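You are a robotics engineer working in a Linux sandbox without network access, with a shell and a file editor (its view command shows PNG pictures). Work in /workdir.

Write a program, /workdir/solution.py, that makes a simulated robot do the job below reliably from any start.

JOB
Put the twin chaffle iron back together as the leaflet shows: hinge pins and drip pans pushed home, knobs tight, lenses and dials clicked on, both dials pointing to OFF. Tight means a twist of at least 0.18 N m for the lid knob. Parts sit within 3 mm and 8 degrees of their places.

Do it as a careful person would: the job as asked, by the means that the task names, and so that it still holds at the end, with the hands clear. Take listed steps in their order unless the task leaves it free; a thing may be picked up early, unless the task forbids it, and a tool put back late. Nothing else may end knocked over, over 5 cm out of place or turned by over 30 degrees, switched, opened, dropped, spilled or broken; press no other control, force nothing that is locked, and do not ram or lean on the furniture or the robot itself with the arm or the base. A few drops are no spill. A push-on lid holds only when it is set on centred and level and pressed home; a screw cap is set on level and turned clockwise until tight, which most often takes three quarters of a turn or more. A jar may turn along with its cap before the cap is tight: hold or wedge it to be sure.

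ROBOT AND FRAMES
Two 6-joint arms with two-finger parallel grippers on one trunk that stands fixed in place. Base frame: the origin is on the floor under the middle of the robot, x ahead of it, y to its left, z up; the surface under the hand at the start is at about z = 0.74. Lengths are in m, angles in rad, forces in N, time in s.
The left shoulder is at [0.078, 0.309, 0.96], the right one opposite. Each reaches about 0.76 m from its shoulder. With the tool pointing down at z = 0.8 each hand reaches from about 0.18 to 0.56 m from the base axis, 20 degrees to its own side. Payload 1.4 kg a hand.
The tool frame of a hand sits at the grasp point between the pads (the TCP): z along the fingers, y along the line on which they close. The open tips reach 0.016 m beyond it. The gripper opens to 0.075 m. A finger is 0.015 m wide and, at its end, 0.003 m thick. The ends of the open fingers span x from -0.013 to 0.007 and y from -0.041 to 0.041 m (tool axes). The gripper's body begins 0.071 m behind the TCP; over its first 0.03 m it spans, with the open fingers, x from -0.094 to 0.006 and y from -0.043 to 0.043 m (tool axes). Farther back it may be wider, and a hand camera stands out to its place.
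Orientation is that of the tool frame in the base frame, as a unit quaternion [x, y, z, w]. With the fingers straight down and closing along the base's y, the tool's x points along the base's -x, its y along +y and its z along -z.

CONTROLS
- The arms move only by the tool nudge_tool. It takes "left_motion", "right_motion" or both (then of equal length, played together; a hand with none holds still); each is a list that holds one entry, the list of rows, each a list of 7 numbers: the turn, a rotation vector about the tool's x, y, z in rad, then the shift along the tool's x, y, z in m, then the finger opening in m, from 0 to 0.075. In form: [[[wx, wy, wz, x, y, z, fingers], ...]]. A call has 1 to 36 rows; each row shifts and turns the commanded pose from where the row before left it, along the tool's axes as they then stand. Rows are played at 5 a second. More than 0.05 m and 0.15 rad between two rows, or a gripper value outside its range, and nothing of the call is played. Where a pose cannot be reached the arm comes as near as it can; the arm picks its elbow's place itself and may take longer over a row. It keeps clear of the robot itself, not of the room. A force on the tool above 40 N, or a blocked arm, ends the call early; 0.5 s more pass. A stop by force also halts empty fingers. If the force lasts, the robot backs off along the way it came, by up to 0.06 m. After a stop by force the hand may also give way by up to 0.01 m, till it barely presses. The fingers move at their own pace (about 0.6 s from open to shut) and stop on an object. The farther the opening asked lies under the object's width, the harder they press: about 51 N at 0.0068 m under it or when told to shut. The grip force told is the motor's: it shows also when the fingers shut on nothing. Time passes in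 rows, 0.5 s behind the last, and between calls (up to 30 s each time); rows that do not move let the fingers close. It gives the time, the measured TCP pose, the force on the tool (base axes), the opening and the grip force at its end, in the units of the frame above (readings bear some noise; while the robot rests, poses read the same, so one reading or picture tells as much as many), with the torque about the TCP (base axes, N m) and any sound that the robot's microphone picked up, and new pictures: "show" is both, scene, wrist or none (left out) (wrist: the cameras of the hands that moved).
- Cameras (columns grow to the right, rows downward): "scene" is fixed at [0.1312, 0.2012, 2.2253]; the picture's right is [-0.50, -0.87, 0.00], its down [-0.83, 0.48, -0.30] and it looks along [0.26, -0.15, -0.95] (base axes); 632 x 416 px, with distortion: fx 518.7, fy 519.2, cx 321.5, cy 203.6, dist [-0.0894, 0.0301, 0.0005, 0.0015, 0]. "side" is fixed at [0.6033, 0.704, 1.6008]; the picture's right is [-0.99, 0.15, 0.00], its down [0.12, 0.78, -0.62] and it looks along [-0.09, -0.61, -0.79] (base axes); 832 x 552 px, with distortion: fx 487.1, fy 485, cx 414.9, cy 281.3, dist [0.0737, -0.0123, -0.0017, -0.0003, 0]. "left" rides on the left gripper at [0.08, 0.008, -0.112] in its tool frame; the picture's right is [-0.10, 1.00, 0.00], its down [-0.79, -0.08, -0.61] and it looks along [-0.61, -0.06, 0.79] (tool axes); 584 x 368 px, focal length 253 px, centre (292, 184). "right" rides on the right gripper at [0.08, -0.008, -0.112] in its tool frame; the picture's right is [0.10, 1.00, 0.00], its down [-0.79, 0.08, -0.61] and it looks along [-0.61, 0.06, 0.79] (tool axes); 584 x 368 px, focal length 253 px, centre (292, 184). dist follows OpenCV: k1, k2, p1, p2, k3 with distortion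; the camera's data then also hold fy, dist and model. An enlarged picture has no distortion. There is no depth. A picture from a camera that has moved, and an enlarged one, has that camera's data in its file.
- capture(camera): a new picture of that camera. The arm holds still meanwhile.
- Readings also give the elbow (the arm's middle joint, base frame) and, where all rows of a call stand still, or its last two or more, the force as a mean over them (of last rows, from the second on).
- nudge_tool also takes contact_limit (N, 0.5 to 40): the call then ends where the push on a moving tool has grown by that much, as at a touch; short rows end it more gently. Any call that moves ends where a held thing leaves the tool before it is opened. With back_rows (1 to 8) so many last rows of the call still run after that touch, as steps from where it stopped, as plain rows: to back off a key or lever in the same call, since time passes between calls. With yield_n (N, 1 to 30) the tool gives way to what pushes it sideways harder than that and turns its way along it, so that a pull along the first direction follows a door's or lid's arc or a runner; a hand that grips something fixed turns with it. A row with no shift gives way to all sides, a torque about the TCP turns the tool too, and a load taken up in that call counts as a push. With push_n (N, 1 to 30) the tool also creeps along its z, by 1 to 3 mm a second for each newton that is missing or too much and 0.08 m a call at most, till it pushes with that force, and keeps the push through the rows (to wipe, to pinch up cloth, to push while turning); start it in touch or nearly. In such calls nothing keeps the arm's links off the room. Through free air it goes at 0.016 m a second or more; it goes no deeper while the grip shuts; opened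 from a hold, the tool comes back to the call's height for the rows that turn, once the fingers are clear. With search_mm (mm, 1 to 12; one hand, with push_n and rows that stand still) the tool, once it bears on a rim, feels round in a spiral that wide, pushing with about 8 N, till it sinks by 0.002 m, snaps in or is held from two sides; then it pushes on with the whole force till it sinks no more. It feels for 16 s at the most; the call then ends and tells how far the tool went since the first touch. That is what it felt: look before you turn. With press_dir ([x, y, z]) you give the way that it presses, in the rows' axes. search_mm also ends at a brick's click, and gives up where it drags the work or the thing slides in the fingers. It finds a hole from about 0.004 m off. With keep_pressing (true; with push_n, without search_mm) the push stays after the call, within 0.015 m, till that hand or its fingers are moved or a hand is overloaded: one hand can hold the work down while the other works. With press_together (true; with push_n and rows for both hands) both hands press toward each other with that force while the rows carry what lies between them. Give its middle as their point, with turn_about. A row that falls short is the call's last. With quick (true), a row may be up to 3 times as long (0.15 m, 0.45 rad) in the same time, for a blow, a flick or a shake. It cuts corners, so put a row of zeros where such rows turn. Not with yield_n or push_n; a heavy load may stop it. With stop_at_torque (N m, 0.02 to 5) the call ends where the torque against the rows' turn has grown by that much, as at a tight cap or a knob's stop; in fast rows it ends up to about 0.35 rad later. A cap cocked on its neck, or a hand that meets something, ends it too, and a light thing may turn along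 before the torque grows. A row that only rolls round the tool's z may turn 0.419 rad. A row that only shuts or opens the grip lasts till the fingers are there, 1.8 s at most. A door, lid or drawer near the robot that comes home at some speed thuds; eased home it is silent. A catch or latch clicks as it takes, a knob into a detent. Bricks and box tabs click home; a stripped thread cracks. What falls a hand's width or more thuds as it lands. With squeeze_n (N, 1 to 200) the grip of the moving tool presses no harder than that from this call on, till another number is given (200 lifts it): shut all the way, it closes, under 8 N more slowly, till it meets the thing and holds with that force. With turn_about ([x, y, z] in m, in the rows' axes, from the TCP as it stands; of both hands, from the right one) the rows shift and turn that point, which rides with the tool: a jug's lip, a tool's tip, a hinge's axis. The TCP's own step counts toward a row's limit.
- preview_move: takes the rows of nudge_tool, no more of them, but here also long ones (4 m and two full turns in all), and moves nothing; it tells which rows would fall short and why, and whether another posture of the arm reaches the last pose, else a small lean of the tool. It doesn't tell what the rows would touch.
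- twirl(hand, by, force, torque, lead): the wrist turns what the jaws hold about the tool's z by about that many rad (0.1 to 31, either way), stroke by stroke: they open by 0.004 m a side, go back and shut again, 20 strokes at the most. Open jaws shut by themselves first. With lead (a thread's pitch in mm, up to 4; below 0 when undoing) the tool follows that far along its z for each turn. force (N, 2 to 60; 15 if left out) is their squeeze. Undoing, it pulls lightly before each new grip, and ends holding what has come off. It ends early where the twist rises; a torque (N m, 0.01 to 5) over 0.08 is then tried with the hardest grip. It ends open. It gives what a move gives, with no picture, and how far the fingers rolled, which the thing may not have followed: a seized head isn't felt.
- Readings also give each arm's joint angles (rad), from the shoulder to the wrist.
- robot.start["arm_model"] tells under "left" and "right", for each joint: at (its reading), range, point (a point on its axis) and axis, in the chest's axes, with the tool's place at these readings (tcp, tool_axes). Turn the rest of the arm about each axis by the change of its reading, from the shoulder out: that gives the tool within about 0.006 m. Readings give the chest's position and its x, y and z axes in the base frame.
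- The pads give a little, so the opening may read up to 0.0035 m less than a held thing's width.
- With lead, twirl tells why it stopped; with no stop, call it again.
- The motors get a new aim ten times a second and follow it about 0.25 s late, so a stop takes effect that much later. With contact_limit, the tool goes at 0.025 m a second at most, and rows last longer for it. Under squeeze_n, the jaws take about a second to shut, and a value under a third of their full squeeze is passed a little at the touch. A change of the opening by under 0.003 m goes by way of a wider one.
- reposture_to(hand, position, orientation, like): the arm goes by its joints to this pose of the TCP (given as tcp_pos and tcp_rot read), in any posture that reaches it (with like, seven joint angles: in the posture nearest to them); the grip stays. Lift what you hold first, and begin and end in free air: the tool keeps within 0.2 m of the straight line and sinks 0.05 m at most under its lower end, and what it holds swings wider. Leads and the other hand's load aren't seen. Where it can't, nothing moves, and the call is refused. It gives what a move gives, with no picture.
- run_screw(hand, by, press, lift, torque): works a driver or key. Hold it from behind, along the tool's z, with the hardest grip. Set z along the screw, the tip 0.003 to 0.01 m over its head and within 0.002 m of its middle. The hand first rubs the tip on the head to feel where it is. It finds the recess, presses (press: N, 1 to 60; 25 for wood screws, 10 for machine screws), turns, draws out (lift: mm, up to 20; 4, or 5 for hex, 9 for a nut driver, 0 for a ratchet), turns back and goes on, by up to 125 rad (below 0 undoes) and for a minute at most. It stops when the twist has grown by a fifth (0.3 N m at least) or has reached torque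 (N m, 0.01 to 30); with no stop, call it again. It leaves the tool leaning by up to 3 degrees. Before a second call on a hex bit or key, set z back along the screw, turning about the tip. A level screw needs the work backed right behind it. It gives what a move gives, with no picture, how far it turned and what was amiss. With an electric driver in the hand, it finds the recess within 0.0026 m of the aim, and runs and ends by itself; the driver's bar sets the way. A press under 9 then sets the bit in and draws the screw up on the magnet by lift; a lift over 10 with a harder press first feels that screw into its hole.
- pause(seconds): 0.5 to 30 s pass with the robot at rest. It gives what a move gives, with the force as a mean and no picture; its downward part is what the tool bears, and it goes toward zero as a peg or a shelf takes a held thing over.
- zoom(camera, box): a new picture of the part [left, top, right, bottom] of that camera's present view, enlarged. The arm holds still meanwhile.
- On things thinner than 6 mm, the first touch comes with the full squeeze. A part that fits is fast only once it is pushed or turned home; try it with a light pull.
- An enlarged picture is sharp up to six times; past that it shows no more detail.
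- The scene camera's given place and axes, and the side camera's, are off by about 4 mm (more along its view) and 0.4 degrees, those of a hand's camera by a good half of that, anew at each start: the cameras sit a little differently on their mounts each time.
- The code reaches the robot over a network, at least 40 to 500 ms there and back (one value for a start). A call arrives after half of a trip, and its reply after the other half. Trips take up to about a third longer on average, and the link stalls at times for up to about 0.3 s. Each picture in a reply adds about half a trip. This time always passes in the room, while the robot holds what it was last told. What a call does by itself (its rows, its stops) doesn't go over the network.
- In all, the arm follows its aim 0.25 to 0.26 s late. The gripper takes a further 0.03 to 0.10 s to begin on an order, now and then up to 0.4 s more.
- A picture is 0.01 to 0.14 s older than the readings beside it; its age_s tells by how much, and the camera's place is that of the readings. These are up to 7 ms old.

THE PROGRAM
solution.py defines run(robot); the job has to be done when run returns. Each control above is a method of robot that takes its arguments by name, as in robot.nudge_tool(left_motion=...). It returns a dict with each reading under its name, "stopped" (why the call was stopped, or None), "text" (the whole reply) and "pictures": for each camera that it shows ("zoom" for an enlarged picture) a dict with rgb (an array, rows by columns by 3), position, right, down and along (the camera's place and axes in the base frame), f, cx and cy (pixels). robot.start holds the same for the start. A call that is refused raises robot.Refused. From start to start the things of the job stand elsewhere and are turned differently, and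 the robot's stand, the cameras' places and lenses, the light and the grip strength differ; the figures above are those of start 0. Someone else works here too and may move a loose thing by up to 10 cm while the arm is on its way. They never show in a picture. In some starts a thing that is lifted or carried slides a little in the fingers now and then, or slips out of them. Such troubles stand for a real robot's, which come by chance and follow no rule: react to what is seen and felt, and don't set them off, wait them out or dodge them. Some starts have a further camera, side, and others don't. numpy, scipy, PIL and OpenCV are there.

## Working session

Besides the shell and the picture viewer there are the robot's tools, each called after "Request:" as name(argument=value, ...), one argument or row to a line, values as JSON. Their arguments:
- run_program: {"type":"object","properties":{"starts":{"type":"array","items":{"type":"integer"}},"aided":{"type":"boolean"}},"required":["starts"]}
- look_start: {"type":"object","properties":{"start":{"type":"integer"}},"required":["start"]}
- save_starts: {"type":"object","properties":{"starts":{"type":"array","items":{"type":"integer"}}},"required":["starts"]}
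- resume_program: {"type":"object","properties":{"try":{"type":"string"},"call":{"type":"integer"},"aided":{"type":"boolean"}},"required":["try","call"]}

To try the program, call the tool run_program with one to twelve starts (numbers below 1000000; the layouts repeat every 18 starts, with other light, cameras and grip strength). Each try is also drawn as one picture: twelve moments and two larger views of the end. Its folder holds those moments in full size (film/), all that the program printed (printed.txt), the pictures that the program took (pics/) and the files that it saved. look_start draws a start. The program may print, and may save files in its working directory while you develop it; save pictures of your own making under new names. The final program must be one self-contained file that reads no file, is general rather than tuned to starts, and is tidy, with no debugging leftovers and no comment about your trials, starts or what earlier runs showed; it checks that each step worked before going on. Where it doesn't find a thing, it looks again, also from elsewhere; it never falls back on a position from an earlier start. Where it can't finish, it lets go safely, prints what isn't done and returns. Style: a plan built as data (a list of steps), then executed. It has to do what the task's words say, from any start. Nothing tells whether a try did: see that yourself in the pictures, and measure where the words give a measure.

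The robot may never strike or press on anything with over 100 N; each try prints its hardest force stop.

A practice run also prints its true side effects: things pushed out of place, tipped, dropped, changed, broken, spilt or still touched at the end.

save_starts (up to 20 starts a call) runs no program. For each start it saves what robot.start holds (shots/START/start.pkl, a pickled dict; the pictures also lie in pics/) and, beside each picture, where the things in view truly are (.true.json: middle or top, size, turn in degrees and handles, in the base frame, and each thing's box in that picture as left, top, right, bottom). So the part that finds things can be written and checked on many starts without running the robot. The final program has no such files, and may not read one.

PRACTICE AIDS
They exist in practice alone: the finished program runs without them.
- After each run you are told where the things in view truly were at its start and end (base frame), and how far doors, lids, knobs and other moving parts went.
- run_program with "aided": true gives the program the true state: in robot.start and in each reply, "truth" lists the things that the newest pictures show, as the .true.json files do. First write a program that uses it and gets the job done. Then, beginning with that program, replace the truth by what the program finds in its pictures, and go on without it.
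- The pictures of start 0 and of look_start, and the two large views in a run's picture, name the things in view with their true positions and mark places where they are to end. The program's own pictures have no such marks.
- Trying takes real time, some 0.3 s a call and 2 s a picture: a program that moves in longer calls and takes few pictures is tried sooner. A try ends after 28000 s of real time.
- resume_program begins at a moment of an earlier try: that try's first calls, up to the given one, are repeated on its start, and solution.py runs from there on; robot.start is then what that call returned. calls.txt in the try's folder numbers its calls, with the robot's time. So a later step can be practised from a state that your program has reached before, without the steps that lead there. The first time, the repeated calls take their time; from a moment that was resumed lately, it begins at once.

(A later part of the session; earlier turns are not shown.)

```bash
cd /workdir; ls runs/041_start45; tail -20 runs/041_start45/log.txt | cut -c1-900; cat runs/041_start45/printed.txt | tail -10; cat dev/hooks.py
```

```text
calls.txt
film
film.png
log.txt
map.pkl
o
pics
printed.txt
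s1.pkl
s10.pkl
s11.pkl
s12.pkl
s13.pkl
s14.pkl
s15.pkl
s16.pkl
s17.pkl
s18.pkl
s19.pkl
s2.pkl
s20.pkl
s21.pkl
s3.pkl
s4.pkl
s5.pkl
s6.pkl
s7.pkl
s8.pkl
s9.pkl
solution.py
 seated #252 hinge pin seen=0.73 n=216 shows=None d [ 0.8 -1.7 -0.  -1.5 -2.6  0.2] sd [0.4 0.5 3.9]
  offset hinge pin scene [-0.1  0.  -0. ] 0.0 0.0 0.5
 seated #254 heat dial seen=0.93 n=190 shows=None d [-0.4  0.3 -0.  -0.2 -0.9  0. ] sd [1.  0.3 3.6]
  offset heat dial scene [-0. -0.  0.] 0.0 -2.7 1.0
 seated #256 heat dial seen=0.00 n=0 shows=None d [-1.  -0.3  0.1  0.3  0.4 -2.1] sd [ 3.7  2.3 15.6]
 seated #258 drip pan seen=0.89 n=180 shows=None d [-0.2  0.5 -0.1  0.6  0.3 -0.2] sd [1.1 0.2 3.9]
  offset drip pan scene [-0.  -0.1  0. ] 0.0 0.0 1.1
 seated #260 drip pan seen=0.82 n=148 shows=None d [-0.   1.1 -0.3 -0.8  0.4  0.1] sd [1.2 0.4 4.5]
  offset drip pan scene [-0.  -0.2 -0. ] 0.0 0.0 1.2
 seated #262 heat dial seen=0.00 n=0 shows=None d [-1.  -0.3  0.1  0.2  0.5 -2.3] sd [ 3.7  2.3 15.6]
 seated #264 heat dial seen=0.00 n=0 shows=None d [-1.  -0.4  0.1  0.1  0.8 -2.3] sd [ 3.7  2.3 15.6]
 seated #266 heat dial seen=0.72 n=298 shows=None d [ 0.3  0.1  0.7 -0.1 -0.5 -1. ] sd [0.1 0.1 0.3]
  offset heat dial right [0. 0. 0.] 0.0 -1.5 0.1
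 seated #268 drip pan seen=0.67 n=250 shows=None d [ 1.7  0.4 -0.9 -0.7  1.3 -0.3] sd [0.2 0.2 0.4]
  offset drip pan left [ 0.   1.7 -0. ] 0.0 0.0 0.2
 seated #270 drip pan seen=0.65 n=252 shows=None d [ 1.3  1.1 -0.4 -1.5  1.3 -0.5] sd [0.1 0.2 0.4]
  offset drip pan left [-0.   1.2  0. ] 0.0 0.0 0.2
STATE s21 call=1061 t=2362 cpu=272
  TRUTH [0.495, 0.065] heating ring(-74,15,38|-24,0) lower plate(-74,-4,52|-0,0) upper plate(-73,26,80|1,0) teal lid(-73,28,77|1,0) hinge pin(84,90,71|180,9) drip pan(-76,-87,20|-0,0) heating ring(74,15,38|102,0) lower plate(74,-3,52|-0,0) upper plate(73,25,80|-1,0) yellow lid(74,28,77|-0,0) hinge pin(-83,92,71|-0,9) drip pan(71,-89,20|-0,0) lid knob(-73,16,103|-61,0) heat dial(-121,-81,43|-3,0) lamp lens(-29,-82,41|-133,0)
END t=2380 cpu=272 mem=238
Setback while trying to bring the base within reach: the left arm was stopped: stopped in row 7 (left hand): the arm was blocked; the commanded pose is now the measured one


import pickle, time, os, sys, json
np.set_printoptions(precision=1, suppress=True, linewidth=200)
exec(open('/workdir/dev/tools.py').read())
LOG = open('log.txt', 'w')
CTX = {'n': 0, 'calls': 0, 't': 0, 'truth': None}
CFG = json.load(open('/workdir/dev/cfg.json'))
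def log(*a):
    print(*a, file=LOG, flush=True)
def mmv(t):
    return np.r_[t[:3] * 1e3, t[3:] / DEG].round(1) if len(t) == 6 else (np.asarray(t) * 1e3).round(1)
class Counted:
    def __init__(self, robot):
        self._r = robot; self.start = robot.start; self.Refused = robot.Refused
    def __getattr__(self, name):
        f = getattr(self._r, name)
        def call(**k):
            CTX['calls'] += 1
            r = f(**k); CTX['t'] = r.get('time', CTX['t'])
            if r.get('truth'): CTX['truth'] = r['truth']
            for l in r['text'].split('\n'):
                if not l.startswith(('left', 'right', 'time', 'chest', 'stops so', 'stopped')) and name in ('nudge_tool', 'pause'): log('   TEXT', l[:200])
            if 'reach' in r['text'] and name != 'preview_move': log('   REACH', [l[:400] for l in r['text'].split('\n') if 'reach' in l])
            return r
        return call
def note(what, *a):
    if what == 'located':
        a[0].located = a[1]
    elif what == 'TRACED':
        t = a[0]; W = CTX['job'].world; mid = 0.5 * (t.kind.shape.hull.min(0) + t.kind.shape.hull.max(0))
        log('  TRACED', t.kind.name, 'rel', ((apply(t.pose, mid) - W.base.pose[:3, 3]) * 1e3).round(0), 'tilt %.0f yaw %.0f' % (tilt_of(t.pose) / DEG, yaw_of(t.pose) / DEG), f't={CTX["t"]:.0f} cpu={time.process_time():.0f}')
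    elif what == 'fall':
        thing, sightings, merit, agreed = a; CTX['n'] += 1; J = CTX['job']; os.makedirs('f', exist_ok=True); os.makedirs('o', exist_ok=True)
        mid = 0.5 * (thing.kind.shape.hull.min(0) + thing.kind.shape.hull.max(0))
        log(f' fall #{CTX["n"]} {thing.kind.name} merit={merit:.2f} agreed={agreed} rel', ((apply(thing.pose, mid) - J.world.base.pose[:3, 3]) * 1e3).round(0), 'tilt %.0f' % (tilt_of(thing.pose) / DEG))
        views = sightings[-1][0]; v = views[0 if len(sightings) == 1 else 1]
        pickle.dump(dict(kind=thing.kind.name, fit=thing.pose, things=[(t.kind.name, t.pose) for t in J.world.things if t is not thing], views=[(v.rgb, v.focal, v.centre, v.pose) for v in views[:2]]), open(f'f/{CTX["n"]:03d}.pkl', 'wb'))
        cv2.imwrite(f'o/{CTX["n"]:03d}.jpg', np.hstack([overlay(v, [(thing.kind.shape, thing.pose)], others=J.world.solids(thing)) for v in views[:2]])[..., ::-1], [1, 92])
        if len(sightings) == 1 and CTX['robot'].start.get('truth'):
            CTX['robot'].capture(camera='scene'); b = [t for t in CTX['truth'] if 'base' in t['name']]
            for t in CTX['truth']:
                if b and KINDS.get(t['name']) is thing.kind: log('    true', t['name'], ((np.array(t['centre']) - np.r_[b[0]['centre'][:2], TABLE]) * 1e3).round(0), 'tilt', t['tilt'], 'yaw', t['yaw'])
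    elif a and isinstance(a[0], Thing):
        thing, views, fit, shows = a; CTX['n'] += 1
        sd = np.sqrt(np.diag(fit.cover))
        (CFG.get('fits', 1) or fit.seen < 0.4 or what in ('seated', 'fall')) and log(f' {what} #{CTX["n"]} {thing.kind.name} seen={fit.seen:.2f} n={fit.count} shows={shows if shows is None else round(float(shows),2)} d', mmv(twist_between(thing.pose, fit.pose)), 'sd', mmv(sd)[:3])
        if CFG.get('pics') and (CFG['pics'] > 1 or what in ('seated', 'fall') or fit.seen < 0.5):
            os.makedirs('o', exist_ok=True); J = CTX['job']
            h = min(J.hands, key=lambda h: np.linalg.norm(h.pose[:3, 3] - views[0].pose[:3, 3]))
            others = [h.solid] + J.world.solids(thing)
            cv2.imwrite(f'o/{CTX["n"]:03d}.jpg', np.hstack([overlay(v, [(thing.kind.shape, fit.pose)], others=others) for v in views])[..., ::-1], [1, 92])
    elif what == 'move':
        st, m = a
        log(f'MOVE t={CTX["t"]:.0f} {st}', m and (m.hand.name, round(float(m.cost), 1), m.thing.pose[:2, 3].round(3).tolist(), 'DRAG' if m.dragged else 'grip', int(m.grip), 'tilt', round(math.degrees(math.acos(-(m.grips or m.thing.kind.grips).poses[m.grip][2, 2]))), m.stopover is not None and (m.stopover[:2, 3].round(2).tolist(), round(tilt_of(m.stopover) / DEG))))
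    elif what == 'survey':
        log('  survey', ' '.join('%s(%.0f,%.0f)' % (n.split()[-1], p[0] * 1e3, p[1] * 1e3) for n, p in a[0]))
        if CTX['robot'].start.get('truth'):
            CTX['robot'].capture(camera='scene')
            P = np.array([apply(t.pose, 0.5 * (t.kind.shape.hull.min(0) + t.kind.shape.hull.max(0))) for t in CTX['job'].world.things])
            b = [t for t in CTX['truth'] if 'base' in t['name']]
            if b: P[:, :2] += b[0]['centre'][:2] - P[0, :2]
            for t in CTX['truth']:
                if np.linalg.norm(P - t['centre'], axis=1).min() > 0.012 or (t['tilt'] > 4 and 'pin' not in t['name']): log('  TRUTH-ODD', t['name'], t['centre'], 'yaw', t['yaw'], 'tilt', t['tilt'])
    elif what == 'truth':
        truth(*a)
    elif what == 'text':
        if CFG.get('text'): log(a[0])
    else:
        what == 'SETBACK' and not isinstance(a[1], Setback) and log(__import__('traceback').format_exc())
        log(' ', what, *[mmv(x) if isinstance(x, np.ndarray) else round(float(x), 2) if isinstance(x, float) else x for x in a], *([f't={CTX["t"]:.0f} call={CTX["calls"]}'] if what.isupper() else []))
def truth(camera='scene', only=''):
    if not CTX['robot'].start.get('truth'): return
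    CTX['robot'].capture(camera=camera); out = []
    b = [t for t in CTX['truth'] if 'base' in t['name']]
    if not b: return log('  TRUTH no base')
    B = CTX['job'].world.base.pose.copy(); B[:2, 3] = b[0]['centre'][:2]
    for t in CTX['truth']:
        c = apply(inverse(B), t['centre']) * 1e3
        if abs(c[0]) < 160 and abs(c[1]) < 140 and 'base' not in t['name'] and re.search(only, t['name']):
            out.append('%s(%.0f,%.0f,%.0f|%s)' % (t['name'].replace('waffle ', '').replace('iron ', ''), *c, '%.0f,%.0f' % (wrap(t['yaw'] * DEG - yaw_of(B)) / DEG, t['tilt'])))
    log('  TRUTH', b[0]['centre'][:2], *out)
import re
_look = Hand.look
def look(self):
    before = self.pose; v = _look(self)
    if CFG.get('v', 0) or not v.located: log(f'    look {self.name} located={v.located} innov', mmv(twist_between(before, self.pose)))
    return v
Hand.look = look
_follow = Arm.follow
def follow(self, poses, wrench=None, *a, **k):
    try:
        return _follow(self, poses, wrench, *a, **k)
    finally:
        r = self.reply
        if CFG.get('v', 0) or r['stopped']: log(f'    {"press" if wrench is not None else "follow"} {self.name[0]} t={r["time"]:.0f} n={len(poses)} err', mmv(twist_between(poses[-1], self.pose)), 'lag', ((self.aim - self.joints) * 1e3).round(0), 'F', np.array(r[self.name + '_wrist_force']).round(0), 'w=%.1f' % (self.width * 1e3), r['stopped'] or '')
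Arm.follow = follow
_travel = Hand.travel
RNG = np.random.default_rng(int.from_bytes(os.getcwd().encode(), 'little') % 100003)
def travel(self, goal, *a, **k):
    if self.load and CTX.get('drops', 0) > 0 and apart(goal, self.pose) > 0.12:
        CTX['drops'] -= 1
        def cut(poses, opening=None):
            del self.follow
            n = int(np.clip(len(poses) * RNG.uniform(0.4, 0.95), 2, len(poses) - 3))
            self.follow(poses[:n]); self.follow(poses[n:n + 3], opening=self.width + 0.012)
            log('  DROPPED', self.load.kind.name, 'rel', ((self.load.pose - self.world.base.pose)[:3, 3] * 1e3).round(0))
            raise Setback('dropped on purpose')
        self.follow = cut
    try:
        return _travel(self, goal, *a, **k)
    finally:
        self.__dict__.pop('follow', None)
Hand.travel = travel
def _named():
    d = {k: v for k, v in globals().items() if isinstance(v, Kind) or (isinstance(v, type) and v.__module__ == Kind.__module__)}
    d.update({f'step{i}': s for i, s in enumerate(PLAN)}); d['robot'] = CTX['robot']
    return d
def save_state(job, name):
    ids = {id(v): k for k, v in _named().items()}
    class P(pickle.Pickler):
        def persistent_id(self, o): return ids.get(id(o))
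    m = job.world.map; job.world.map = None
    if not os.path.exists('map.pkl'):
        with open('map.pkl', 'wb') as f: P(f).dump(m)
    for h in job.hands: h.reply = {k: v for k, v in h.reply.items() if k != 'pictures'}
    with open(f'{name}.pkl', 'wb') as f: P(f).dump((job, CTX['calls']))
    job.world.map = m
    log(f'STATE {name} call={CTX["calls"]} t={CTX["t"]:.0f} cpu={time.process_time():.0f}')
def load_state(path):
    d = _named()
    class U(pickle.Unpickler):
        def persistent_load(self, k): return d[k]
    job, CTX['calls'] = U(open(path, 'rb')).load()
    job.world.map = U(open(os.path.join(os.path.dirname(path), 'map.pkl'), 'rb')).load()
    return job
```

```bash
cd /workdir; wc -l src/*; cat src/l_job.py src/z_run.py
```

```text
   223 src/a_geom.py
   143 src/b_shape_core.py
   205 src/c_fit.py
   107 src/d_map.py
   222 src/e_arm.py
   282 src/f_parts.py
    83 src/f_steps.py
   113 src/g_find.py
   247 src/h_world.py
   173 src/i_hand.py
   372 src/j_planner.py
   455 src/k_skills.py
   226 src/l_job.py
     7 src/z_run.py
  2858 total


# ---------------------------------------------------------------- the job

class Job(Skills):
    """Executes the tasks of the schedule. Each tells whether it is done; if not, or after a setback, it is tried anew."""
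    TRIES = 10

    @property
    def mishaps(self):
        return Setback, self.world.robot.Refused, ArithmeticError, LookupError, ValueError, cv2.error

    def execute(self, task):
        upset = False
        for _ in range(self.TRIES):
            try:
                if upset:
                    self.recover()
                upset = False
                if task.action(self, *task.arguments):
                    self.planner.shunned.clear()
                    return True
            except self.mishaps as why:
                note("SETBACK", task.name, why)
                print(f"Setback while trying to {task.name}: {why}")
                self.planner.shunned += [hand.pose for hand in self.hands if not hand.parked]
                upset = True
        return False

    def prepare(self):
        for hand in self.hands:
            hand.fall_in_step(solve_joints(hand.side, hand.rest))
        self.world.chart()
        for hand in self.hands:
            self.use(hand)
            hand.get_bearings()
        for kind in World.SOUGHT:
            for _ in range(self.world.missing(kind)):
                self.seek(kind)
        return True

    def look_around(self):
        self.use(None)
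        self.world.survey()
        note("survey", [(t.kind.name, t.pose[:2, 3].round(3).tolist()) for t in self.world.things if not t.step])

    def make_room(self, steps):
        """Slides the base to where the hands reach the seats of these steps and all parts."""
        for _ in range(4):
            move = self.planner.best_slide(steps)
            note("move", "base", move)
            if move is None:
                break
            zone = swept(BASE.shape, self.world.base.pose, move.stopover)
            for thing in self.world.within(zone):
                self.put_aside(thing, zone)
            self.look_around()
            if not self.world.within(zone):
                self.drag(move)
                self.look_around()
        return True

    def put_aside(self, thing, *zones):
        move = self.planner.best_aside(thing, zones)
        note("move", "aside " + thing.kind.name, move)
        if move is None:
            raise Setback(f"the {thing.kind.name} cannot be put aside")
        self.pick(move)
        self.set_down(move.hand, move.stopover)
        if move.grips:
            self.trace(thing)

    def fit(self, step):
        """Brings a step's part into its seat and makes it fast; tells whether it, and the lid that it goes on, sit well."""
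        thing, below = self.world.part(step), step.on or step.over
        if thing is None and below and not self.fit(below):
            return False
        if step.on and not (thing and thing.fast):
            self.world.part(step.on).checked = False
        thing = thing or self.carry(step)
        if step.finish in ("shove", "screw") and not thing.fast:
            getattr(self, step.finish)(thing)
            thing.fast = True
        if step.on and not self.fit(step.on):
            return False
        thing.checked = thing.checked or step.kind in (KNOB, LENS) or self.sits_well(thing)
        return thing.checked

    def review(self, steps):
        """Looks at the parts of these steps from above, and more closely at any that seems amiss."""
        self.use(None)
        for thing in filter(None, map(self.world.part, steps)):
            thing.checked = False
            with contextlib.suppress(Setback):
                thing.checked = self.judge(self.world, thing) == "well"
        return all(self.fit(step) for step in steps)

    def carry(self, step):
        """Brings a part to the step's seat, by way of stopovers if need be; one that is there already is set in anew."""
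        if not self.world.part(step) and not self.world.loose(step.kind):
            self.seek(step.kind)
            self.tidy()
        for _ in range(6):
            placed, loose = self.world.part(step), self.world.loose(step.kind)
            in_lane = [thing for thing in self.world.within(self.planner.lane(step)) if thing in loose]
            for thing in in_lane[placed is None:]:
                self.put_aside(thing)
            move = self.planner.best_move(step, [placed] if placed else in_lane[:1] or loose)
            note("move", step, move)
            if move is None:
                break
            if move.dragged:
                self.drag(move)
                self.look_around()
                continue
            self.pick(move)
            if move.stopover is None:
                self.insert(move.hand, step)
                return move.thing
            self.set_down(move.hand, move.stopover)
        raise Setback(f"there is no way to bring the {step} to its seat")

    def sits_well(self, thing):
        """Whether a part is in its seat. If it is not, it is set right, or left to be pushed again."""
        fault, riders = self.inspect(thing), self.world.riders(thing)
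        if fault == "well":
            return True
        note("FAULT", str(thing.step), fault)
        thing.faults += 1
        if thing.kind is DIAL or riders and (fault == "aside" or any(rider.kind is KNOB for rider in riders)):
            self.align(thing)
        elif thing.step.finish == "shove" and thing.faults % 2:
            thing.fast = False
        else:
            for rider in riders:
                self.put_aside(rider)
            self.carry(thing.step)
        return False

    def judge(self, eye, thing):
        """Whether a part sits "well", "aside" or "high"; None if this eye cannot tell."""
        fit, base = self.sight_placed(eye, thing)
        lying = inverse(base @ thing.step.seat) @ fit.pose
        off, tilt = (apply(lying, AXLE) - AXLE) / MM, tilt_of(lying) * (thing.kind is not PIN)
        yaw, doubt = yaw_of(lying) * (thing.kind.repeat > 0), np.sqrt(np.diag(fit.cover)[:2]).max()
        note("offset", thing.kind.name, getattr(eye, "name", "scene"), off * MM, round(tilt / DEG, 1), round(yaw / DEG, 1), round(doubt / MM, 1))
        if doubt > MM:
            return None
        if abs(off[2]) > 2.6 or tilt > 5 * DEG:
            return "high"
        return "aside" if np.linalg.norm(off[:2]) > thing.step.within or abs(yaw) > 4.5 * DEG else "well"

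    def eyes(self, thing):
        """Brings one eye after the other to where it sees a part; a dial's pointer is read by the scene camera."""
        if thing.kind is DIAL:
            self.use(None)
            yield from [self.world] * 2
        yield from [hand for hand in self.hands if apart(hand.pose, thing.pose) < 0.16]
        yield from self.onlookers(thing)

    def inspect(self, thing):
        """The verdict on a part on the base; a fault is confirmed from a second side."""
        step, verdicts = thing.step, []
        for eye in self.eyes(thing):
            with contextlib.suppress(Setback):
                verdicts += filter(None, [self.judge(eye, thing)])
            if "well" in verdicts or len(verdicts) > 1:
                break
        if not verdicts:
            if not thing.fast and not self.world.riders(thing):
                self.quarry, thing.step = thing, None
            raise Setback(f"the {step} does not show in its place")
        return verdicts[-1]

    def free(self, hand):
        """Sets down what a hand still holds and draws it back; a part that it has lost may have shifted those that lie free."""
        if hand.load:
            hand.grip(0)
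            if hand.empty:
                note("LOST", hand.load.kind.name, hand.load.pose[:3, 3])
                hand.unload()
                for thing in self.world.things:
                    thing.checked &= thing.fast
            else:
                self.set_down(hand, self.planner.best_rest(hand))
        if not hand.parked:
            hand.grip(max(hand.opening, hand.width + PLAY, 0.02))
            hand.glide(backed(hand.pose, 0.03), 0.006, wrench=self.TOUCH)

    def tidy(self):
        """Looks at the whole table and stands up what has tumbled."""
        self.look_around()
        for _ in range(5):
            for thing in [thing for thing in self.world.loose() if thing.askew][:1]:
                self.put_aside(thing)
                self.look_around()

    def recover(self):
        for hand in self.hands:
            self.free(hand)
        if self.quarry in self.world.loose():
            self.trace(self.quarry)
        self.tidy()

    def leave(self):
        """Empties the hands and takes them clear of the table."""
        for hand in self.hands:
            for action in (self.free, Hand.park) * 2:
                with contextlib.suppress(*self.mishaps):
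                    action(hand)


@dataclass
class Task:
    name: str
    action: callable
    arguments: tuple = ()


SCHEDULE = [
    Task("find the parts", Job.prepare),
    *(Task(f"fit the {step}", Job.fit, (step,)) for step in PLAN[:2]),
    Task("bring the base within reach", Job.make_room, (PLAN[2:],)),
    *(Task(f"fit the {step}", Job.fit, (step,)) for step in PLAN[2:]),
    Task("look the iron over", Job.review, ([step for step in PLAN if step.kind in (TEAL, YELLOW, PIN, DIAL, PAN)],)),
]


def run(robot):
    job = Job(robot)
    undone = list(itertools.dropwhile(job.execute, SCHEDULE))
    job.leave()
    print("Not done: " + "; ".join(task.name for task in undone) if undone else "The iron is put together.")
```

```bash
cd /workdir; cat src/k_skills.py src/f_steps.py
```

```text
# ---------------------------------------------------------------- skills

TIGHT = 0.26


def likeliest(fitting):
    """The fit near what was expected or, if that is poor and a wider search does clearly better, the fit from that."""
    near = fitting(False)
    far = fitting(True) if near.seen < 0.62 else near
    if far.seen > 1.2 * near.seen + 0.03: note("wide", near.seen, far.seen, twist_between(near.pose, far.pose))
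    return far if far.seen > 1.2 * near.seen + 0.03 else near


class Track:
    """The straight way of a part into a seat. An offset on it is two lengths across it and the way still to go."""

    def __init__(self, step, seat, base):
        self.step, self.seat, self.base, self.key = step, seat, base, np.array(step.key) * MM
        across = np.cross(step.way, (1, 0, 0) if step.way[2] else UP)
        self.axes = np.array([np.cross(step.way, across), across, -step.way])
        self.hover = np.array([0, 0, (step.entry + 3) * MM - (step.seat[:3, 3] - seat[:3, 3]) @ step.way])

    @property
    def way(self):
        return self.base[:3, :3] @ self.step.way

    def place(self, offset):
        return self.base @ shift(offset @ self.axes) @ self.seat

    def offset(self, pose):
        return self.axes @ (apply(inverse(self.base) @ pose, self.key) - apply(self.seat, self.key))


class Skills:
    """What the hands can do with the parts and the base. The quarry is the thing that a hand last went for."""
    SEEN = 0.25
    TOUCH = np.zeros(6)

    def __init__(self, robot):
        self.world = World(robot)
        self.hands = [Hand(robot, name, self.world) for name in ("left", "right")]
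        self.planner, self.quarry = Planner(self.world, self.hands), None

    def use(self, hand):
        for other in self.hands:
            if other is not hand:
                other.park()

    # ---- looking

    def sight(self, hand, thing, shift_mm):
        """Measures a thing that stands free; gives its pose in the hand's present reckoning."""
        views, turn_deg = hand.close_views(thing.surround), shift_mm * MM / DEG / thing.kind.shape.radius
        if thing is self.world.base:
            return self.sight_base(hand, views)
        standing = not thing.askew
        fit = hand.see(thing, views, *(((shift_mm, shift_mm, 0.1), (0.05, 0.05, turn_deg)) if standing else (shift_mm, 2)))
        note("sight", thing, views, fit, None)
        if fit.seen < self.SEEN:
            raise Setback(f"the {thing.kind.name} is not where it was")
        if thing.kind in self.world.tumbled:
            told = self.world.right_side(thing, views, fit.pose)
            if told is not None and told[:3, 2] @ fit.pose[:3, 2] < 0:
                raise Setback(f"the {thing.kind.name} lies the other way up")
        thing.pose = level(fit.pose) if standing else fit.pose
        return fit.pose

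    def sight_base(self, eye, views):
        """Measures the base in the views of an eye, a hand or the world's scene camera; gives its pose in that eye's reckoning."""
        fit = eye.see(self.world.base, views, (2, 2, 0.1), (0.05, 0.05, 0.7))
        note("base", self.world.base, views, fit, None)
        if fit.count < 40:
            return self.world.base.pose
        if fit.seen < self.SEEN:
            raise Setback("the base is not where it was")
        self.world.move(self.world.base, level(fit.pose))
        return fit.pose

    def sight_load(self, hand, views, shift_mm=0.3, turn_deg=(0.7, 1.5, 0.7)):
        """Measures the part in the fingers anew, also allowing that it has slid."""
        fit = likeliest(lambda widely: hand.see_load(views, *(((4, 1, 4), (3, 7, 3)) if widely else (shift_mm, turn_deg))))
        note("load", hand.load, views, fit, None)
        if fit.seen < self.SEEN:
            raise Setback(f"the {hand.load.kind.name} has moved in the fingers")
        hand.hold(hand.load, fit.pose)

    def sight_track(self, hand, track):
        """Measures the base and the held part in the same pictures."""
        around_key = np.vstack([around(0.03, z, 8) + track.key for z in (0, 0.01)])
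        views = hand.close_views(np.vstack([apply(hand.load.pose, np.vstack([around_key, hand.load.kind.shape.hull])),
                                            apply(self.world.base.pose @ track.step.seat, around_key)]))
        track.base = self.sight_base(hand, views)
        self.sight_load(hand, views)

    def sight_placed(self, eye, thing):
        """Measures a part on the base against the base; gives the fit and the base's pose in the eye's present reckoning."""
        step, views = thing.step, eye.close_views(thing.surround)
        base = self.sight_base(eye, views)
        prior = base @ step.guided(inverse(self.world.base.pose) @ thing.pose)
        fit = likeliest(lambda widely: self.world.fit(thing, views, prior, step.leeway(base, prior, widely)))
        note("seated", thing, views, fit, None)
        if fit.seen < self.SEEN:
            raise Setback(f"the {step} does not show in its place")
        fit.pose = base @ step.guided(inverse(base) @ fit.pose)
        self.world.move(thing, self.world.base.pose @ inverse(base) @ fit.pose)
        return fit, base

    def onlookers(self, thing):
        """Brings a hand to where it sees a thing, three times over and each time from another side."""
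        for hand, pose in itertools.islice(self.planner.viewpoints(thing), 3):
            self.use(hand)
            hand.travel(pose, 0.06)
            yield hand

    def merit(self, thing, colours, fit):
        """How well a fit explains what an eye saw: by its edges, by the colour within them and by resting on something."""
        shape = thing.kind.shape
        paint = colours.at(next(iter(shape.spots)), apply(fit.pose[None], shape.bulk)).mean()
        return fit.seen * fit.count / (fit.count + 30) * (1 + paint) * self.world.rests(thing, fit.pose)

    def guesses(self, thing, views, colours, near, scatter):
        """The few poses, near a given one or in a free seat, at which a part that may lie anyhow best fits one eye's views."""
        world, shape, falls = self.world, thing.kind.shape, self.world.falls(thing, near, scatter)
        painted = colours.at(next(iter(shape.spots)), apply(falls, shape.bulk)).mean(1)
        picks = falls[np.argsort(-(0.1 + painted) * world.random.uniform(0.6, 1, len(falls)))[:120]]
        seats = [raised(world.base.pose @ step.seat, 2 * MM) for step in PLAN if step.kind is thing.kind and not world.part(step)]
        fits, best = [world.fit(thing, views, pose, spread(4, 7)) for pose in (near, *seats, *picks)], []
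        for fit in sorted(fits, key=lambda fit: -self.merit(thing, colours, fit))[:20]:
            if all(np.abs(apply(fit.pose, shape.hull).mean(0) - apply(pose, shape.hull).mean(0)).max() > 3 * MM for pose in best):
                best.append(fit.pose)
        return [*best[:6], *(pose @ thing.kind.flip for pose in best[:1])]

    def weigh_up(self, thing, sightings, pose):
        """Fits a guess to all sightings; gives its mean merit, the number of sightings that bear it out, and its pose."""
        pose = self.world.fit(thing, [view for views, _ in sightings for view in views], pose, spread(4, 7)).pose
        fits = [self.world.fit(thing, views, pose, spread(0.7, 1)) for views, _ in sightings]
        merits = [self.merit(thing, colours, fit) if fit.count > 25 else 0.45 for fit, (_, colours) in zip(fits, sightings)]
        return math.prod(merits) ** (1 / len(merits)), sum(fit.seen > 0.45 and fit.count > 50 for fit in fits), pose

    def stray(self, kind, eye, view, *but):
        """A list with the likeliest place, in a view of the table, of a part that is not known to be there; it may be empty."""
        colours = Colours(view, eye.table_colour)
        colours.rule_out(view.covered([*self.world.solids(*but), *view.hiding], 3) | ~self.world.table_mask(view))
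        pose, score = colours.best_place(kind, TABLE)
        note("stray", kind.name, getattr(eye, "name", "scene"), score, pose[:3, 3])
        return [pose] * int(score > 0.35)

    def trace(self, thing):
        """Finds out how a loose part lies that fell or did not show as it should; it is struck off unless two eyes agree on it."""
        self.use(None)
        self.quarry, world, sightings, guesses, found = thing, self.world, [], [], False
        world.tumbled.add(thing.kind)
        for eye in itertools.chain([world], self.onlookers(thing)):
            scatter = 0.012 if len(sightings) == 1 else 0.03
            views = eye.close_views(around(thing.kind.shape.radius + 2.5 * scatter, thing.pose[2, 3], 8, *thing.pose[:2, 3]))
            places, wide = [(thing.pose, scatter)], views[0]
            if eye is world:
                views = [views[1], *world.overview()]
                wide = TableMap(views[1:]).view
                places += [(pose, 0.008) for pose in self.stray(thing.kind, eye, wide, thing)]
            sightings.append((views, Colours(wide, eye.table_colour)))
            guesses += [pose for place in places for pose in self.guesses(thing, *sightings[-1], *place)]
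            merit, agreed, thing.pose = max((self.weigh_up(thing, sightings, pose) for pose in guesses), key=lambda rating: rating[0])
            note("fall", thing, sightings, merit, agreed)
            found = agreed > 1 and merit > 0.7
            told = world.right_side(thing, views, thing.pose) if found else None
            if told is not None:
                thing.pose = level(told) if tilt_of(told) < 6 * DEG and told[2, 3] < TABLE + 4 * MM else told
                break
        if found: note("TRACED", thing)
        if not found:
            world.things.remove(thing)
        return found

    def sweep(self):
        """Eyes with their pictures of the table: the scene camera, then each hand from a few places."""
        self.use(None)
        yield self.world, TableMap(self.world.overview()).view
        for hand in self.hands:
            for pose in hand.lookouts():
                self.use(hand)
                hand.travel(pose, WIDE, 0.029)
                yield hand, hand.look()

    def seek(self, kind):
        """Looks all over the table for a missing part, and traces whatever has its colours."""
        for eye, view in self.sweep():
            for pose in self.stray(kind, eye, view):
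                self.world.things.append(Thing(kind, pose))
                if self.trace(self.world.things[-1]):
                    return

    # ---- carrying

    def approach(self, hand, thing, grip, opening):
        """Brings the fingers to a grip, measuring the thing on the way; gives its pose in the hand's present reckoning."""
        self.use(hand)
        self.quarry = thing
        hand.travel(backed(thing.pose @ grip, 0.06), opening)
        pose = self.sight(hand, thing, 3)
        hand.glide(backed(pose @ grip, 0.022))
        pose = self.sight(hand, thing, 0.8)
        hand.settle(pose @ grip, 1.5 * MM)
        return pose

    def pick(self, move):
        hand, thing, grips = move.hand, move.thing, move.grips or move.thing.kind.grips
        pose = self.approach(hand, thing, grips.poses[move.grip], grips.openings[move.grip])
        hand.grip(0, squeeze_n=200)
        if not -4.5 * MM < hand.width - grips.widths[move.grip] < 2 * MM:
            hand.grip(grips.openings[move.grip])
            raise Setback(f"the fingers did not close on the {thing.kind.name}")
        views = hand.close_views(thing.surround)
        step, thing.step, thing.fast, thing.checked = thing.step, None, False, False
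        hand.hold(thing, pose)
        hand.lag.weigh(0.5, 0.6)
        self.sight_load(hand, views, (0.6, 1.5, 0.6), (1, 0.7, 1.5))
        if step:
            self.withdraw(hand, step)
        hand.glide(raised(hand.pose, 0.015))

    def withdraw(self, hand, step):
        """Draws the held part out of its seat; one that sticks is left there."""
        way = self.world.base.pose[:3, :3] @ step.way
        depth = (hand.load.pose - self.world.base.pose @ step.seat)[:3, 3] @ way + (step.entry + 6) * MM
        if depth > 0:
            goal = shift(-depth * way) @ hand.pose
            hand.glide(goal, 0.005, wrench=np.r_[-step.force * way, 0, 0, 0])
            hand.glide(hand.pose, wrench=self.TOUCH)
            if (hand.pose - goal)[:3, 3] @ way > 7 * MM:
                hand.load.step = step
                self.let_go(hand)
                raise Setback(f"the {step} sticks")

    def let_go(self, hand):
        hand.grip(hand.width + PLAY + 2 * MM)
        if hand.load: note("weight", round(hand.lag.state[-1], 2))
        hand.unload()
        hand.glide(backed(hand.pose, 0.03), 0.006)

    def set_down(self, hand, pose):
        thing = hand.load
        hand.travel(raised(pose, 0.025) @ inverse(hand.held))
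        with contextlib.suppress(Setback):
            self.sight_load(hand, hand.close_views(thing.surround))
        hand.settle(raised(pose, 0.005) @ inverse(hand.held), 2 * MM)
        hand.glide(pose @ inverse(hand.held), 0.003, wrench=np.r_[-UP, 0, 0, 0], at=hand.burden)
        self.let_go(hand)
        thing.pose = thing.pose if tilt_of(pose) else level(thing.pose)

    def drag(self, move):
        """Slides a thing over the table, pinched or hooked by the shut fingertips; the base is pulled harder until it comes."""
        hand, thing, drags, heavy = move.hand, move.thing, move.grips, move.thing is self.world.base
        slide, opening = (move.stopover - thing.pose)[:3, 3], drags.openings[move.grip]
        force, squeeze = (11 * unit(slide), 200) if heavy else (-1.5 * UP * (opening == 0), 12)
        self.approach(hand, thing, drags.poses[move.grip], opening)
        hand.grip(0, squeeze_n=squeeze)
        start, lead = hand.pose, np.zeros(3)
        note("drag", hand.width * 1e3, opening * 1e3, slide)
        for _ in range(3):
            hand.glide(shift(slide + lead) @ start, 0.01, wrench=np.r_[force, 0, 0, 0], at=TIPS)
            short = (slide - (hand.pose - start)[:3, 3]) * (1, 1, 0)
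            note("short", short, (hand.pose - start)[2, 3] / MM)
            if np.linalg.norm(short) < 8 * MM:
                break
            force, lead = (force + np.clip(300 * short, -6, 6), lead) if heavy else (force, np.clip(lead + short, -0.04, 0.04))
        hand.glide(hand.pose, wrench=self.TOUCH)
        note("dragged", twist_between(start, hand.pose))
        self.world.move(thing, shift(*(hand.pose - start)[:2, 3], 0) @ thing.pose)
        hand.grip(opening)
        hand.glide(backed(hand.pose, 0.035), 0.006)

    # ---- fitting

    def peck(self, hand, track, goal, force=0.0):
        """Takes the held part to an offset on its track, pressing it on with this force; gives the offset reached."""
        free = not force and goal[2] > track.hover[2] - 1.5 * MM
        hand.glide(track.place(goal) @ inverse(hand.held), 0.004, wrench=None if free else np.r_[force * track.way, 0, 0, 0],
                   at=apply(hand.held, track.key))
        note("peck", goal, force, "found", track.offset(hand.load.pose))
        return track.offset(hand.load.pose)

    def insert(self, hand, step):
        """Lines the held part up before its seat, takes it in and lets it go."""
        thing, hand.heard, drift = hand.load, "", self.world.drift(step)
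        track = Track(step, drift @ self.planner.best_seat(hand, step), self.world.base.pose)
        hand.travel(raised(track.place(track.hover), 0.04) @ inverse(hand.held))
        self.sight_track(hand, track)
        track = Track(step, drift @ self.planner.best_seat(hand, step, hand.load.pose), track.base)
        ready = track.place(track.hover + (0, 0, (2 + 5 * (step.finish == "shove")) * MM)) @ inverse(hand.held)
        if step.finish == "shove":
            hand.glide(raised(ready, 0.035))
        hand.settle(ready, 2.5 * MM)
        self.sight_track(hand, track)
        try:
            now = self.work_in(hand, track)
            if step.finish == "centre":
                self.centre(hand, track, now)
            if step.finish == "click":
                self.click(hand, track, now)
        except Setback:
            if not hand.empty:
                self.withdraw(hand, step)
            elif step.finish == "shove" and track.offset(thing.pose)[2] < track.hover[2] / 2:
                thing.step = step
            raise
        thing.step, thing.fast = step, step.finish == "click"
        lying = track.place(np.array([0, 0, max(now[2], 0) * (step.finish in ("shove", "screw"))]))
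        try:
            self.let_go(hand)
        finally:
            hand.unload()
            thing.pose = self.world.base.pose @ inverse(track.base) @ lying

    def work_in(self, hand, track):
        """Takes the held part in by short pecks, each a little aside if the last one stuck; gives the offset reached."""
        step, now = track.step, track.offset(hand.load.pose)
        for _ in range(3):
            if np.linalg.norm(now[:2]) > 1.0 * MM or abs(now[2] - track.hover[2]) > 2.5 * MM:
                now = self.peck(hand, track, track.hover)
        if np.linalg.norm(now[:2]) > 6 * MM:
            raise Setback(f"the {step} cannot be lined up")
        misses, bias, aside, stride, deepest = 0, np.zeros(2), np.zeros(2), 8 * MM, now[2]
        while now[2] > step.slack * MM:
            before, goal = now, np.r_[aside + bias, max(now[2] - stride, (step.slack - 4.5) * MM)]
            now, stride = self.peck(hand, track, goal), 12 * MM
            bias = np.clip(bias + 0.35 * (aside - now[:2]), -2 * MM, 2 * MM)
            if now[2] > step.slack * MM and before[2] - now[2] < 0.6 * (before[2] - goal[2]):
                before, now = now, self.peck(hand, track, np.r_[0.5 * (now[:2] + aside), now[2] - MM], step.force)
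                gained, deepest = min(before[2], deepest) - now[2], min(now[2], deepest)
                if gained < 2.5 * MM and now[2] > step.slack * MM:
                    misses, stride = misses + 1, 8 * MM
                    if misses > 12:
                        raise Setback(f"the {step} does not go in")
                    aside = 0.7 * MM * math.sqrt(misses - 1) * np.array([math.cos(2.4 * misses), math.sin(2.4 * misses)])
                    self.peck(hand, track, np.r_[aside + bias, min(before[2] + 4 * MM, track.hover[2] + MM)])
                    if misses % 3 == 0:
                        self.sight_track(hand, track)
                    now = track.offset(hand.load.pose)
        return now

    def centre(self, hand, track, now):
        """Sets a part that its seat does not guide down anew until it is in the middle."""
        bias = np.zeros(2)
        for _ in range(5):
            if np.linalg.norm(now[:2]) < 1.1 * MM:
                break
            self.peck(hand, track, np.r_[bias, 4 * MM])
            now = self.peck(hand, track, np.r_[bias, -1.5 * MM])
            bias -= 0.5 * now[:2]

    def click(self, hand, track, now):
        """Presses the held part down harder and harder until it snaps on."""
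        for force in (3, 6, 9, 12, 15):
            if "snap" not in hand.heard:
                self.peck(hand, track, np.r_[now[:2], 0], force)
        hand.glide(hand.pose, wrench=self.TOUCH)
        if "snap" not in hand.heard:
            raise Setback(f"the {track.step} does not click on")

    def shove(self, thing):
        """Pushes a part home with the shut fingertips."""
        step = thing.step

        def course(base, pose):
            way = base[:3, :3] @ step.way
            heel = pose @ np.r_[np.array(thing.kind.heel) * MM, 1]
            return heel[:3], way, ((base @ step.seat)[:3, 3] - pose[:3, 3]) @ way

        heel, way, distance = course(self.world.base.pose, thing.pose)
        hand, tool = self.planner.best_push(thing, heel, way, distance, 5 * MM)
        self.use(hand)
        hand.travel(raised(shift(-9 * MM * way) @ tool, 0.035), 0)
        fit, base = self.sight_placed(hand, thing)
        seen, way, distance = course(base, fit.pose)
        start, home = shift(seen - heel - 8 * MM * way) @ tool, shift(seen - heel + distance * way) @ tool
        hand.settle(start, 1.5 * MM)
        hand.glide(home, 0.004, wrench=self.TOUCH)
        with contextlib.suppress(Setback):
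            for force in (3, 6, 9, 12)[:3 + (thing.faults > 0)]:
                hand.follow([home] * 3, np.r_[force * way, 0, 0, 0], TIPS)
                note("shove", force, (apply(hand.pose, TIPS) - apply(home, TIPS)) @ base[:3, :3])
                if (apply(hand.pose, TIPS) - apply(home, TIPS)) @ way > (4 + force) * MM:
                    break
        hand.follow([home] * 2, self.TOUCH)
        thing.pose = shift(np.clip((apply(hand.pose, TIPS) - apply(start, TIPS)) @ way - 8 * MM, 0, distance) * way) @ thing.pose
        hand.glide(shift(-10 * MM * way) @ home, 0.006, wrench=self.TOUCH)
        hand.glide(raised(hand.pose, 0.035))

    def screw(self, thing):
        """Turns a knob clockwise by long strokes with a light squeeze and, once it resists, by short ones with a harder squeeze.

        The first stroke is made with open fingers, to tell the twist from the joints' friction.
        """
        hand, grips = self.planner.best_stroke(thing)
        wide, yaw = thing.kind.grips.widths[0] + 4 * PLAY, yaw_of(thing.pose)

        def aim():
            fit, base = self.sight_placed(hand, thing)
            return flat_pose(*fit.pose[:2, 3], (base @ thing.step.seat)[2, 3] + 2 * MM, yaw) @ grips

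        def stroke(tools, squeeze):
            hand.follow([tool for tool in tools[::-1] if np.linalg.norm(tool - tools[0]) < np.linalg.norm(hand.pose - tools[0])] + [tools[0]])
            if np.linalg.norm(apply(hand.pose, TIPS) - apply(tools[0], TIPS)) > 2 * MM:
                hand.settle(tools[0], 1.5 * MM)
            if squeeze:
                hand.grip(0, squeeze_n=squeeze)
                if hand.width < 0.02:
                    raise Setback(f"the fingers did not close on the {thing.step}")
            hand.follow(tools, np.r_[-1.5 * UP * (squeeze > 0), 0, 0, 0], inverse(grips[0])[:3, 3])
            moment = hand.reply[hand.name + "_moment"][2]
            note("turn", squeeze, moment, hand.width * 1e3, twist_between(tools[-1], hand.pose), hand.reply[hand.name + "_wrist_force"])
            hand.grip(wide)
            return moment

        self.use(hand)
        hand.travel(backed(thing.pose @ grips[0], 0.035), wide)
        tools = aim()
        hand.settle(tools[0], 1.5 * MM)
        idle, twists, squeeze = stroke(tools, 0), [0.0], 0
        while sum(twist > TIGHT for twist in twists) < 2:
            if len(twists) * len(grips) > 500:
                raise Setback(f"the {thing.step} does not get tight")
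            if twists[-1] < 0.1:
                squeeze = 14
                twists.append(stroke(tools, squeeze) - idle)
            else:
                tools, squeeze = aim(), np.clip(squeeze + 8 * (twists[-1] < 1.15 * TIGHT), 25, 46).item()
                twists.append(stroke(tools[-5:], squeeze) - idle)
        hand.glide(backed(hand.pose, 0.035), 0.006)

    def align(self, thing):
        """Shifts and turns a part on the base, keeping its height and lean, until it is seen to be in its place."""
        move, grips = self.planner.best_take(thing), thing.kind.grips
        if move is None:
            raise Setback(f"the {thing.step} cannot be gripped")
        hand = move.hand
        self.approach(hand, thing, grips.poses[move.grip], grips.openings[move.grip])
        hand.grip(0, squeeze_n=15)
        goal = hand.pose
        for _ in range(6):
            fit, base = self.sight_placed(hand, thing)
            now, place = level(fit.pose), level(base @ thing.step.seat)
            off, before = twist_between(now, place), hand.pose
            note("align", off)
            if np.linalg.norm(off[:2]) < 0.8 * MM and abs(off[5]) < 2 * DEG or np.linalg.norm((goal - before)[:3, 3]) > 0.02:
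                break
            goal = place @ inverse(now) @ goal
            hand.glide(goal, 0.003, wrench=self.TOUCH)
            change = twist_between(fit.pose, hand.pose @ inverse(before) @ fit.pose)
            self.world.move(thing, twisted(thing.pose, change * (1, 1, 0, 0, 0, 1)))
        hand.glide(hand.pose, wrench=self.TOUCH)
        self.let_go(hand)


# ---------------------------------------------------------------- the leaflet as a plan

AXLE = np.array([0, 0, 8 * MM])


@dataclass(eq=False)
class Step:
    """One part into one seat. Poses and ways are in the base's frame, lengths in mm.

    The part goes in along its way and first meets the iron when it is `entry` short of the seat; `key` is
    the point of it that has to be lined up best, and it is in when no more than `slack` is left.
    `finish` tells how it is made fast, and it has to end `within` so much of the seat. A pin or a knob
    goes `on` the lid of an earlier step; a plate or a lid lies `over` the part of one.
    """
    kind: Kind
    where: str
    seat: np.ndarray
    entry: float
    key: tuple
    force: float
    finish: str = "rest"
    way: np.ndarray = field(default_factory=lambda: -UP)
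    slack: float = 2.5
    within: float = 2.6
    on: "Step" = None
    over: "Step" = None

    def __str__(self):
        return f"{self.kind.name} ({self.where})"

    def short_of(self, length, roll):
        """The pose of a pin or a pan that has this far to go and is rolled about its way."""
        return shift(-self.way * length) @ self.seat @ shift(AXLE) @ turn(0, roll) @ shift(-AXLE)

    def guided(self, pose):
        """A measured pose of the part, set right by what its seat allows."""
        lying = inverse(self.seat) @ pose
        if self.finish == "shove":
            roll = wrap(6 * math.atan2(lying[2, 1], lying[1, 1])) / 6
            return self.short_of((apply(self.seat, AXLE) - apply(pose, AXLE)) @ self.way, roll * (self.kind is PIN))
        if self.finish == "centre":
            return pose @ turn(2, lying[0, 3] / ((HINGE[0] - WELL[1]) * MM) - yaw_of(lying))
        return self.seat @ turn(2, yaw_of(lying)) if self.finish == "click" else pose

    def leeway(self, base, pose, widely):
        """The covariance of a part's pose in this seat, before it is looked at."""
        along = np.abs(self.way)
        if self.finish == "shove":
            cover = spread(0.6 + (3 + 4 * widely) * along, 1.3 + 15 * along * (self.kind is PIN), base)
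            return carried(cover, apply(pose, AXLE), pose[:3, 3])
        return spread(0.7, 1, base) if self.finish == "click" else spread(2 + 3 * widely + 2 * along, 3 + 2 * widely, base)


def make_plan():
    sides = (("left", -1), ("right", 1))

    def at(x, y, z, yaw=0.0):
        return flat_pose(x * MM, y * MM, z * MM, yaw)

    def in_well(side, z):
        return at(side * WELL[0], WELL[1], z)

    rings = {name: Step(RING, name, in_well(side, 34), 8, (0, 0, 0), 3) for name, side in sides}
    lowers = {name: Step(LOWER, name, in_well(side, 43), 7, (0, -60, 0), 2, over=rings[name]) for name, side in sides}
    uppers = {name: Step(UPPER, name, in_well(side, 55), 25, (0, 68, 2), 2, "centre", within=2.2, over=lowers[name])
              for name, side in sides}
    lids = {name: Step(lid, name, in_well(side, 62.5), 28, (0, 50, 0), 2.5, "centre", within=1.8, over=uppers[name])
            for lid, (name, side) in zip((TEAL, YELLOW), sides)}
    return [
        *rings.values(), *lowers.values(), *uppers.values(), *lids.values(),
        *(Step(PIN, name, at(side * (WELL[0] + 8.4), HINGE[0], HINGE[1] - 8, (side + 1) * math.pi / 2), 41.6, (29, 0, 8), 3,
               "shove", np.array([-side, 0.0, 0.0]), 3.5, 2.2, lids[name]) for name, side in sides),
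        *(Step(KNOB, name, in_well(side, 93), 10, (0, 0, 0), 2.5, "screw", slack=6.5, on=lids[name]) for name, side in sides),
        *(Step(LENS, name, at(side * POSTS[0], POSTS[2], 34), 10, (0, 0, 0), 2.5, "click", slack=4.5) for name, side in sides),
        *(Step(DIAL, name, at(side * POSTS[1], POSTS[2], 34), 10, (0, 0, 0), 2.5, "click", slack=4.5) for name, side in sides),
        *(Step(PAN, name, at(side * WELL[0], -88, 10), 60, (0, 42, 0), 3, "shove", np.array([0.0, 1.0, 0.0]), 3.5, 2.2)
          for name, side in sides),
    ]


PLAN = make_plan()
```

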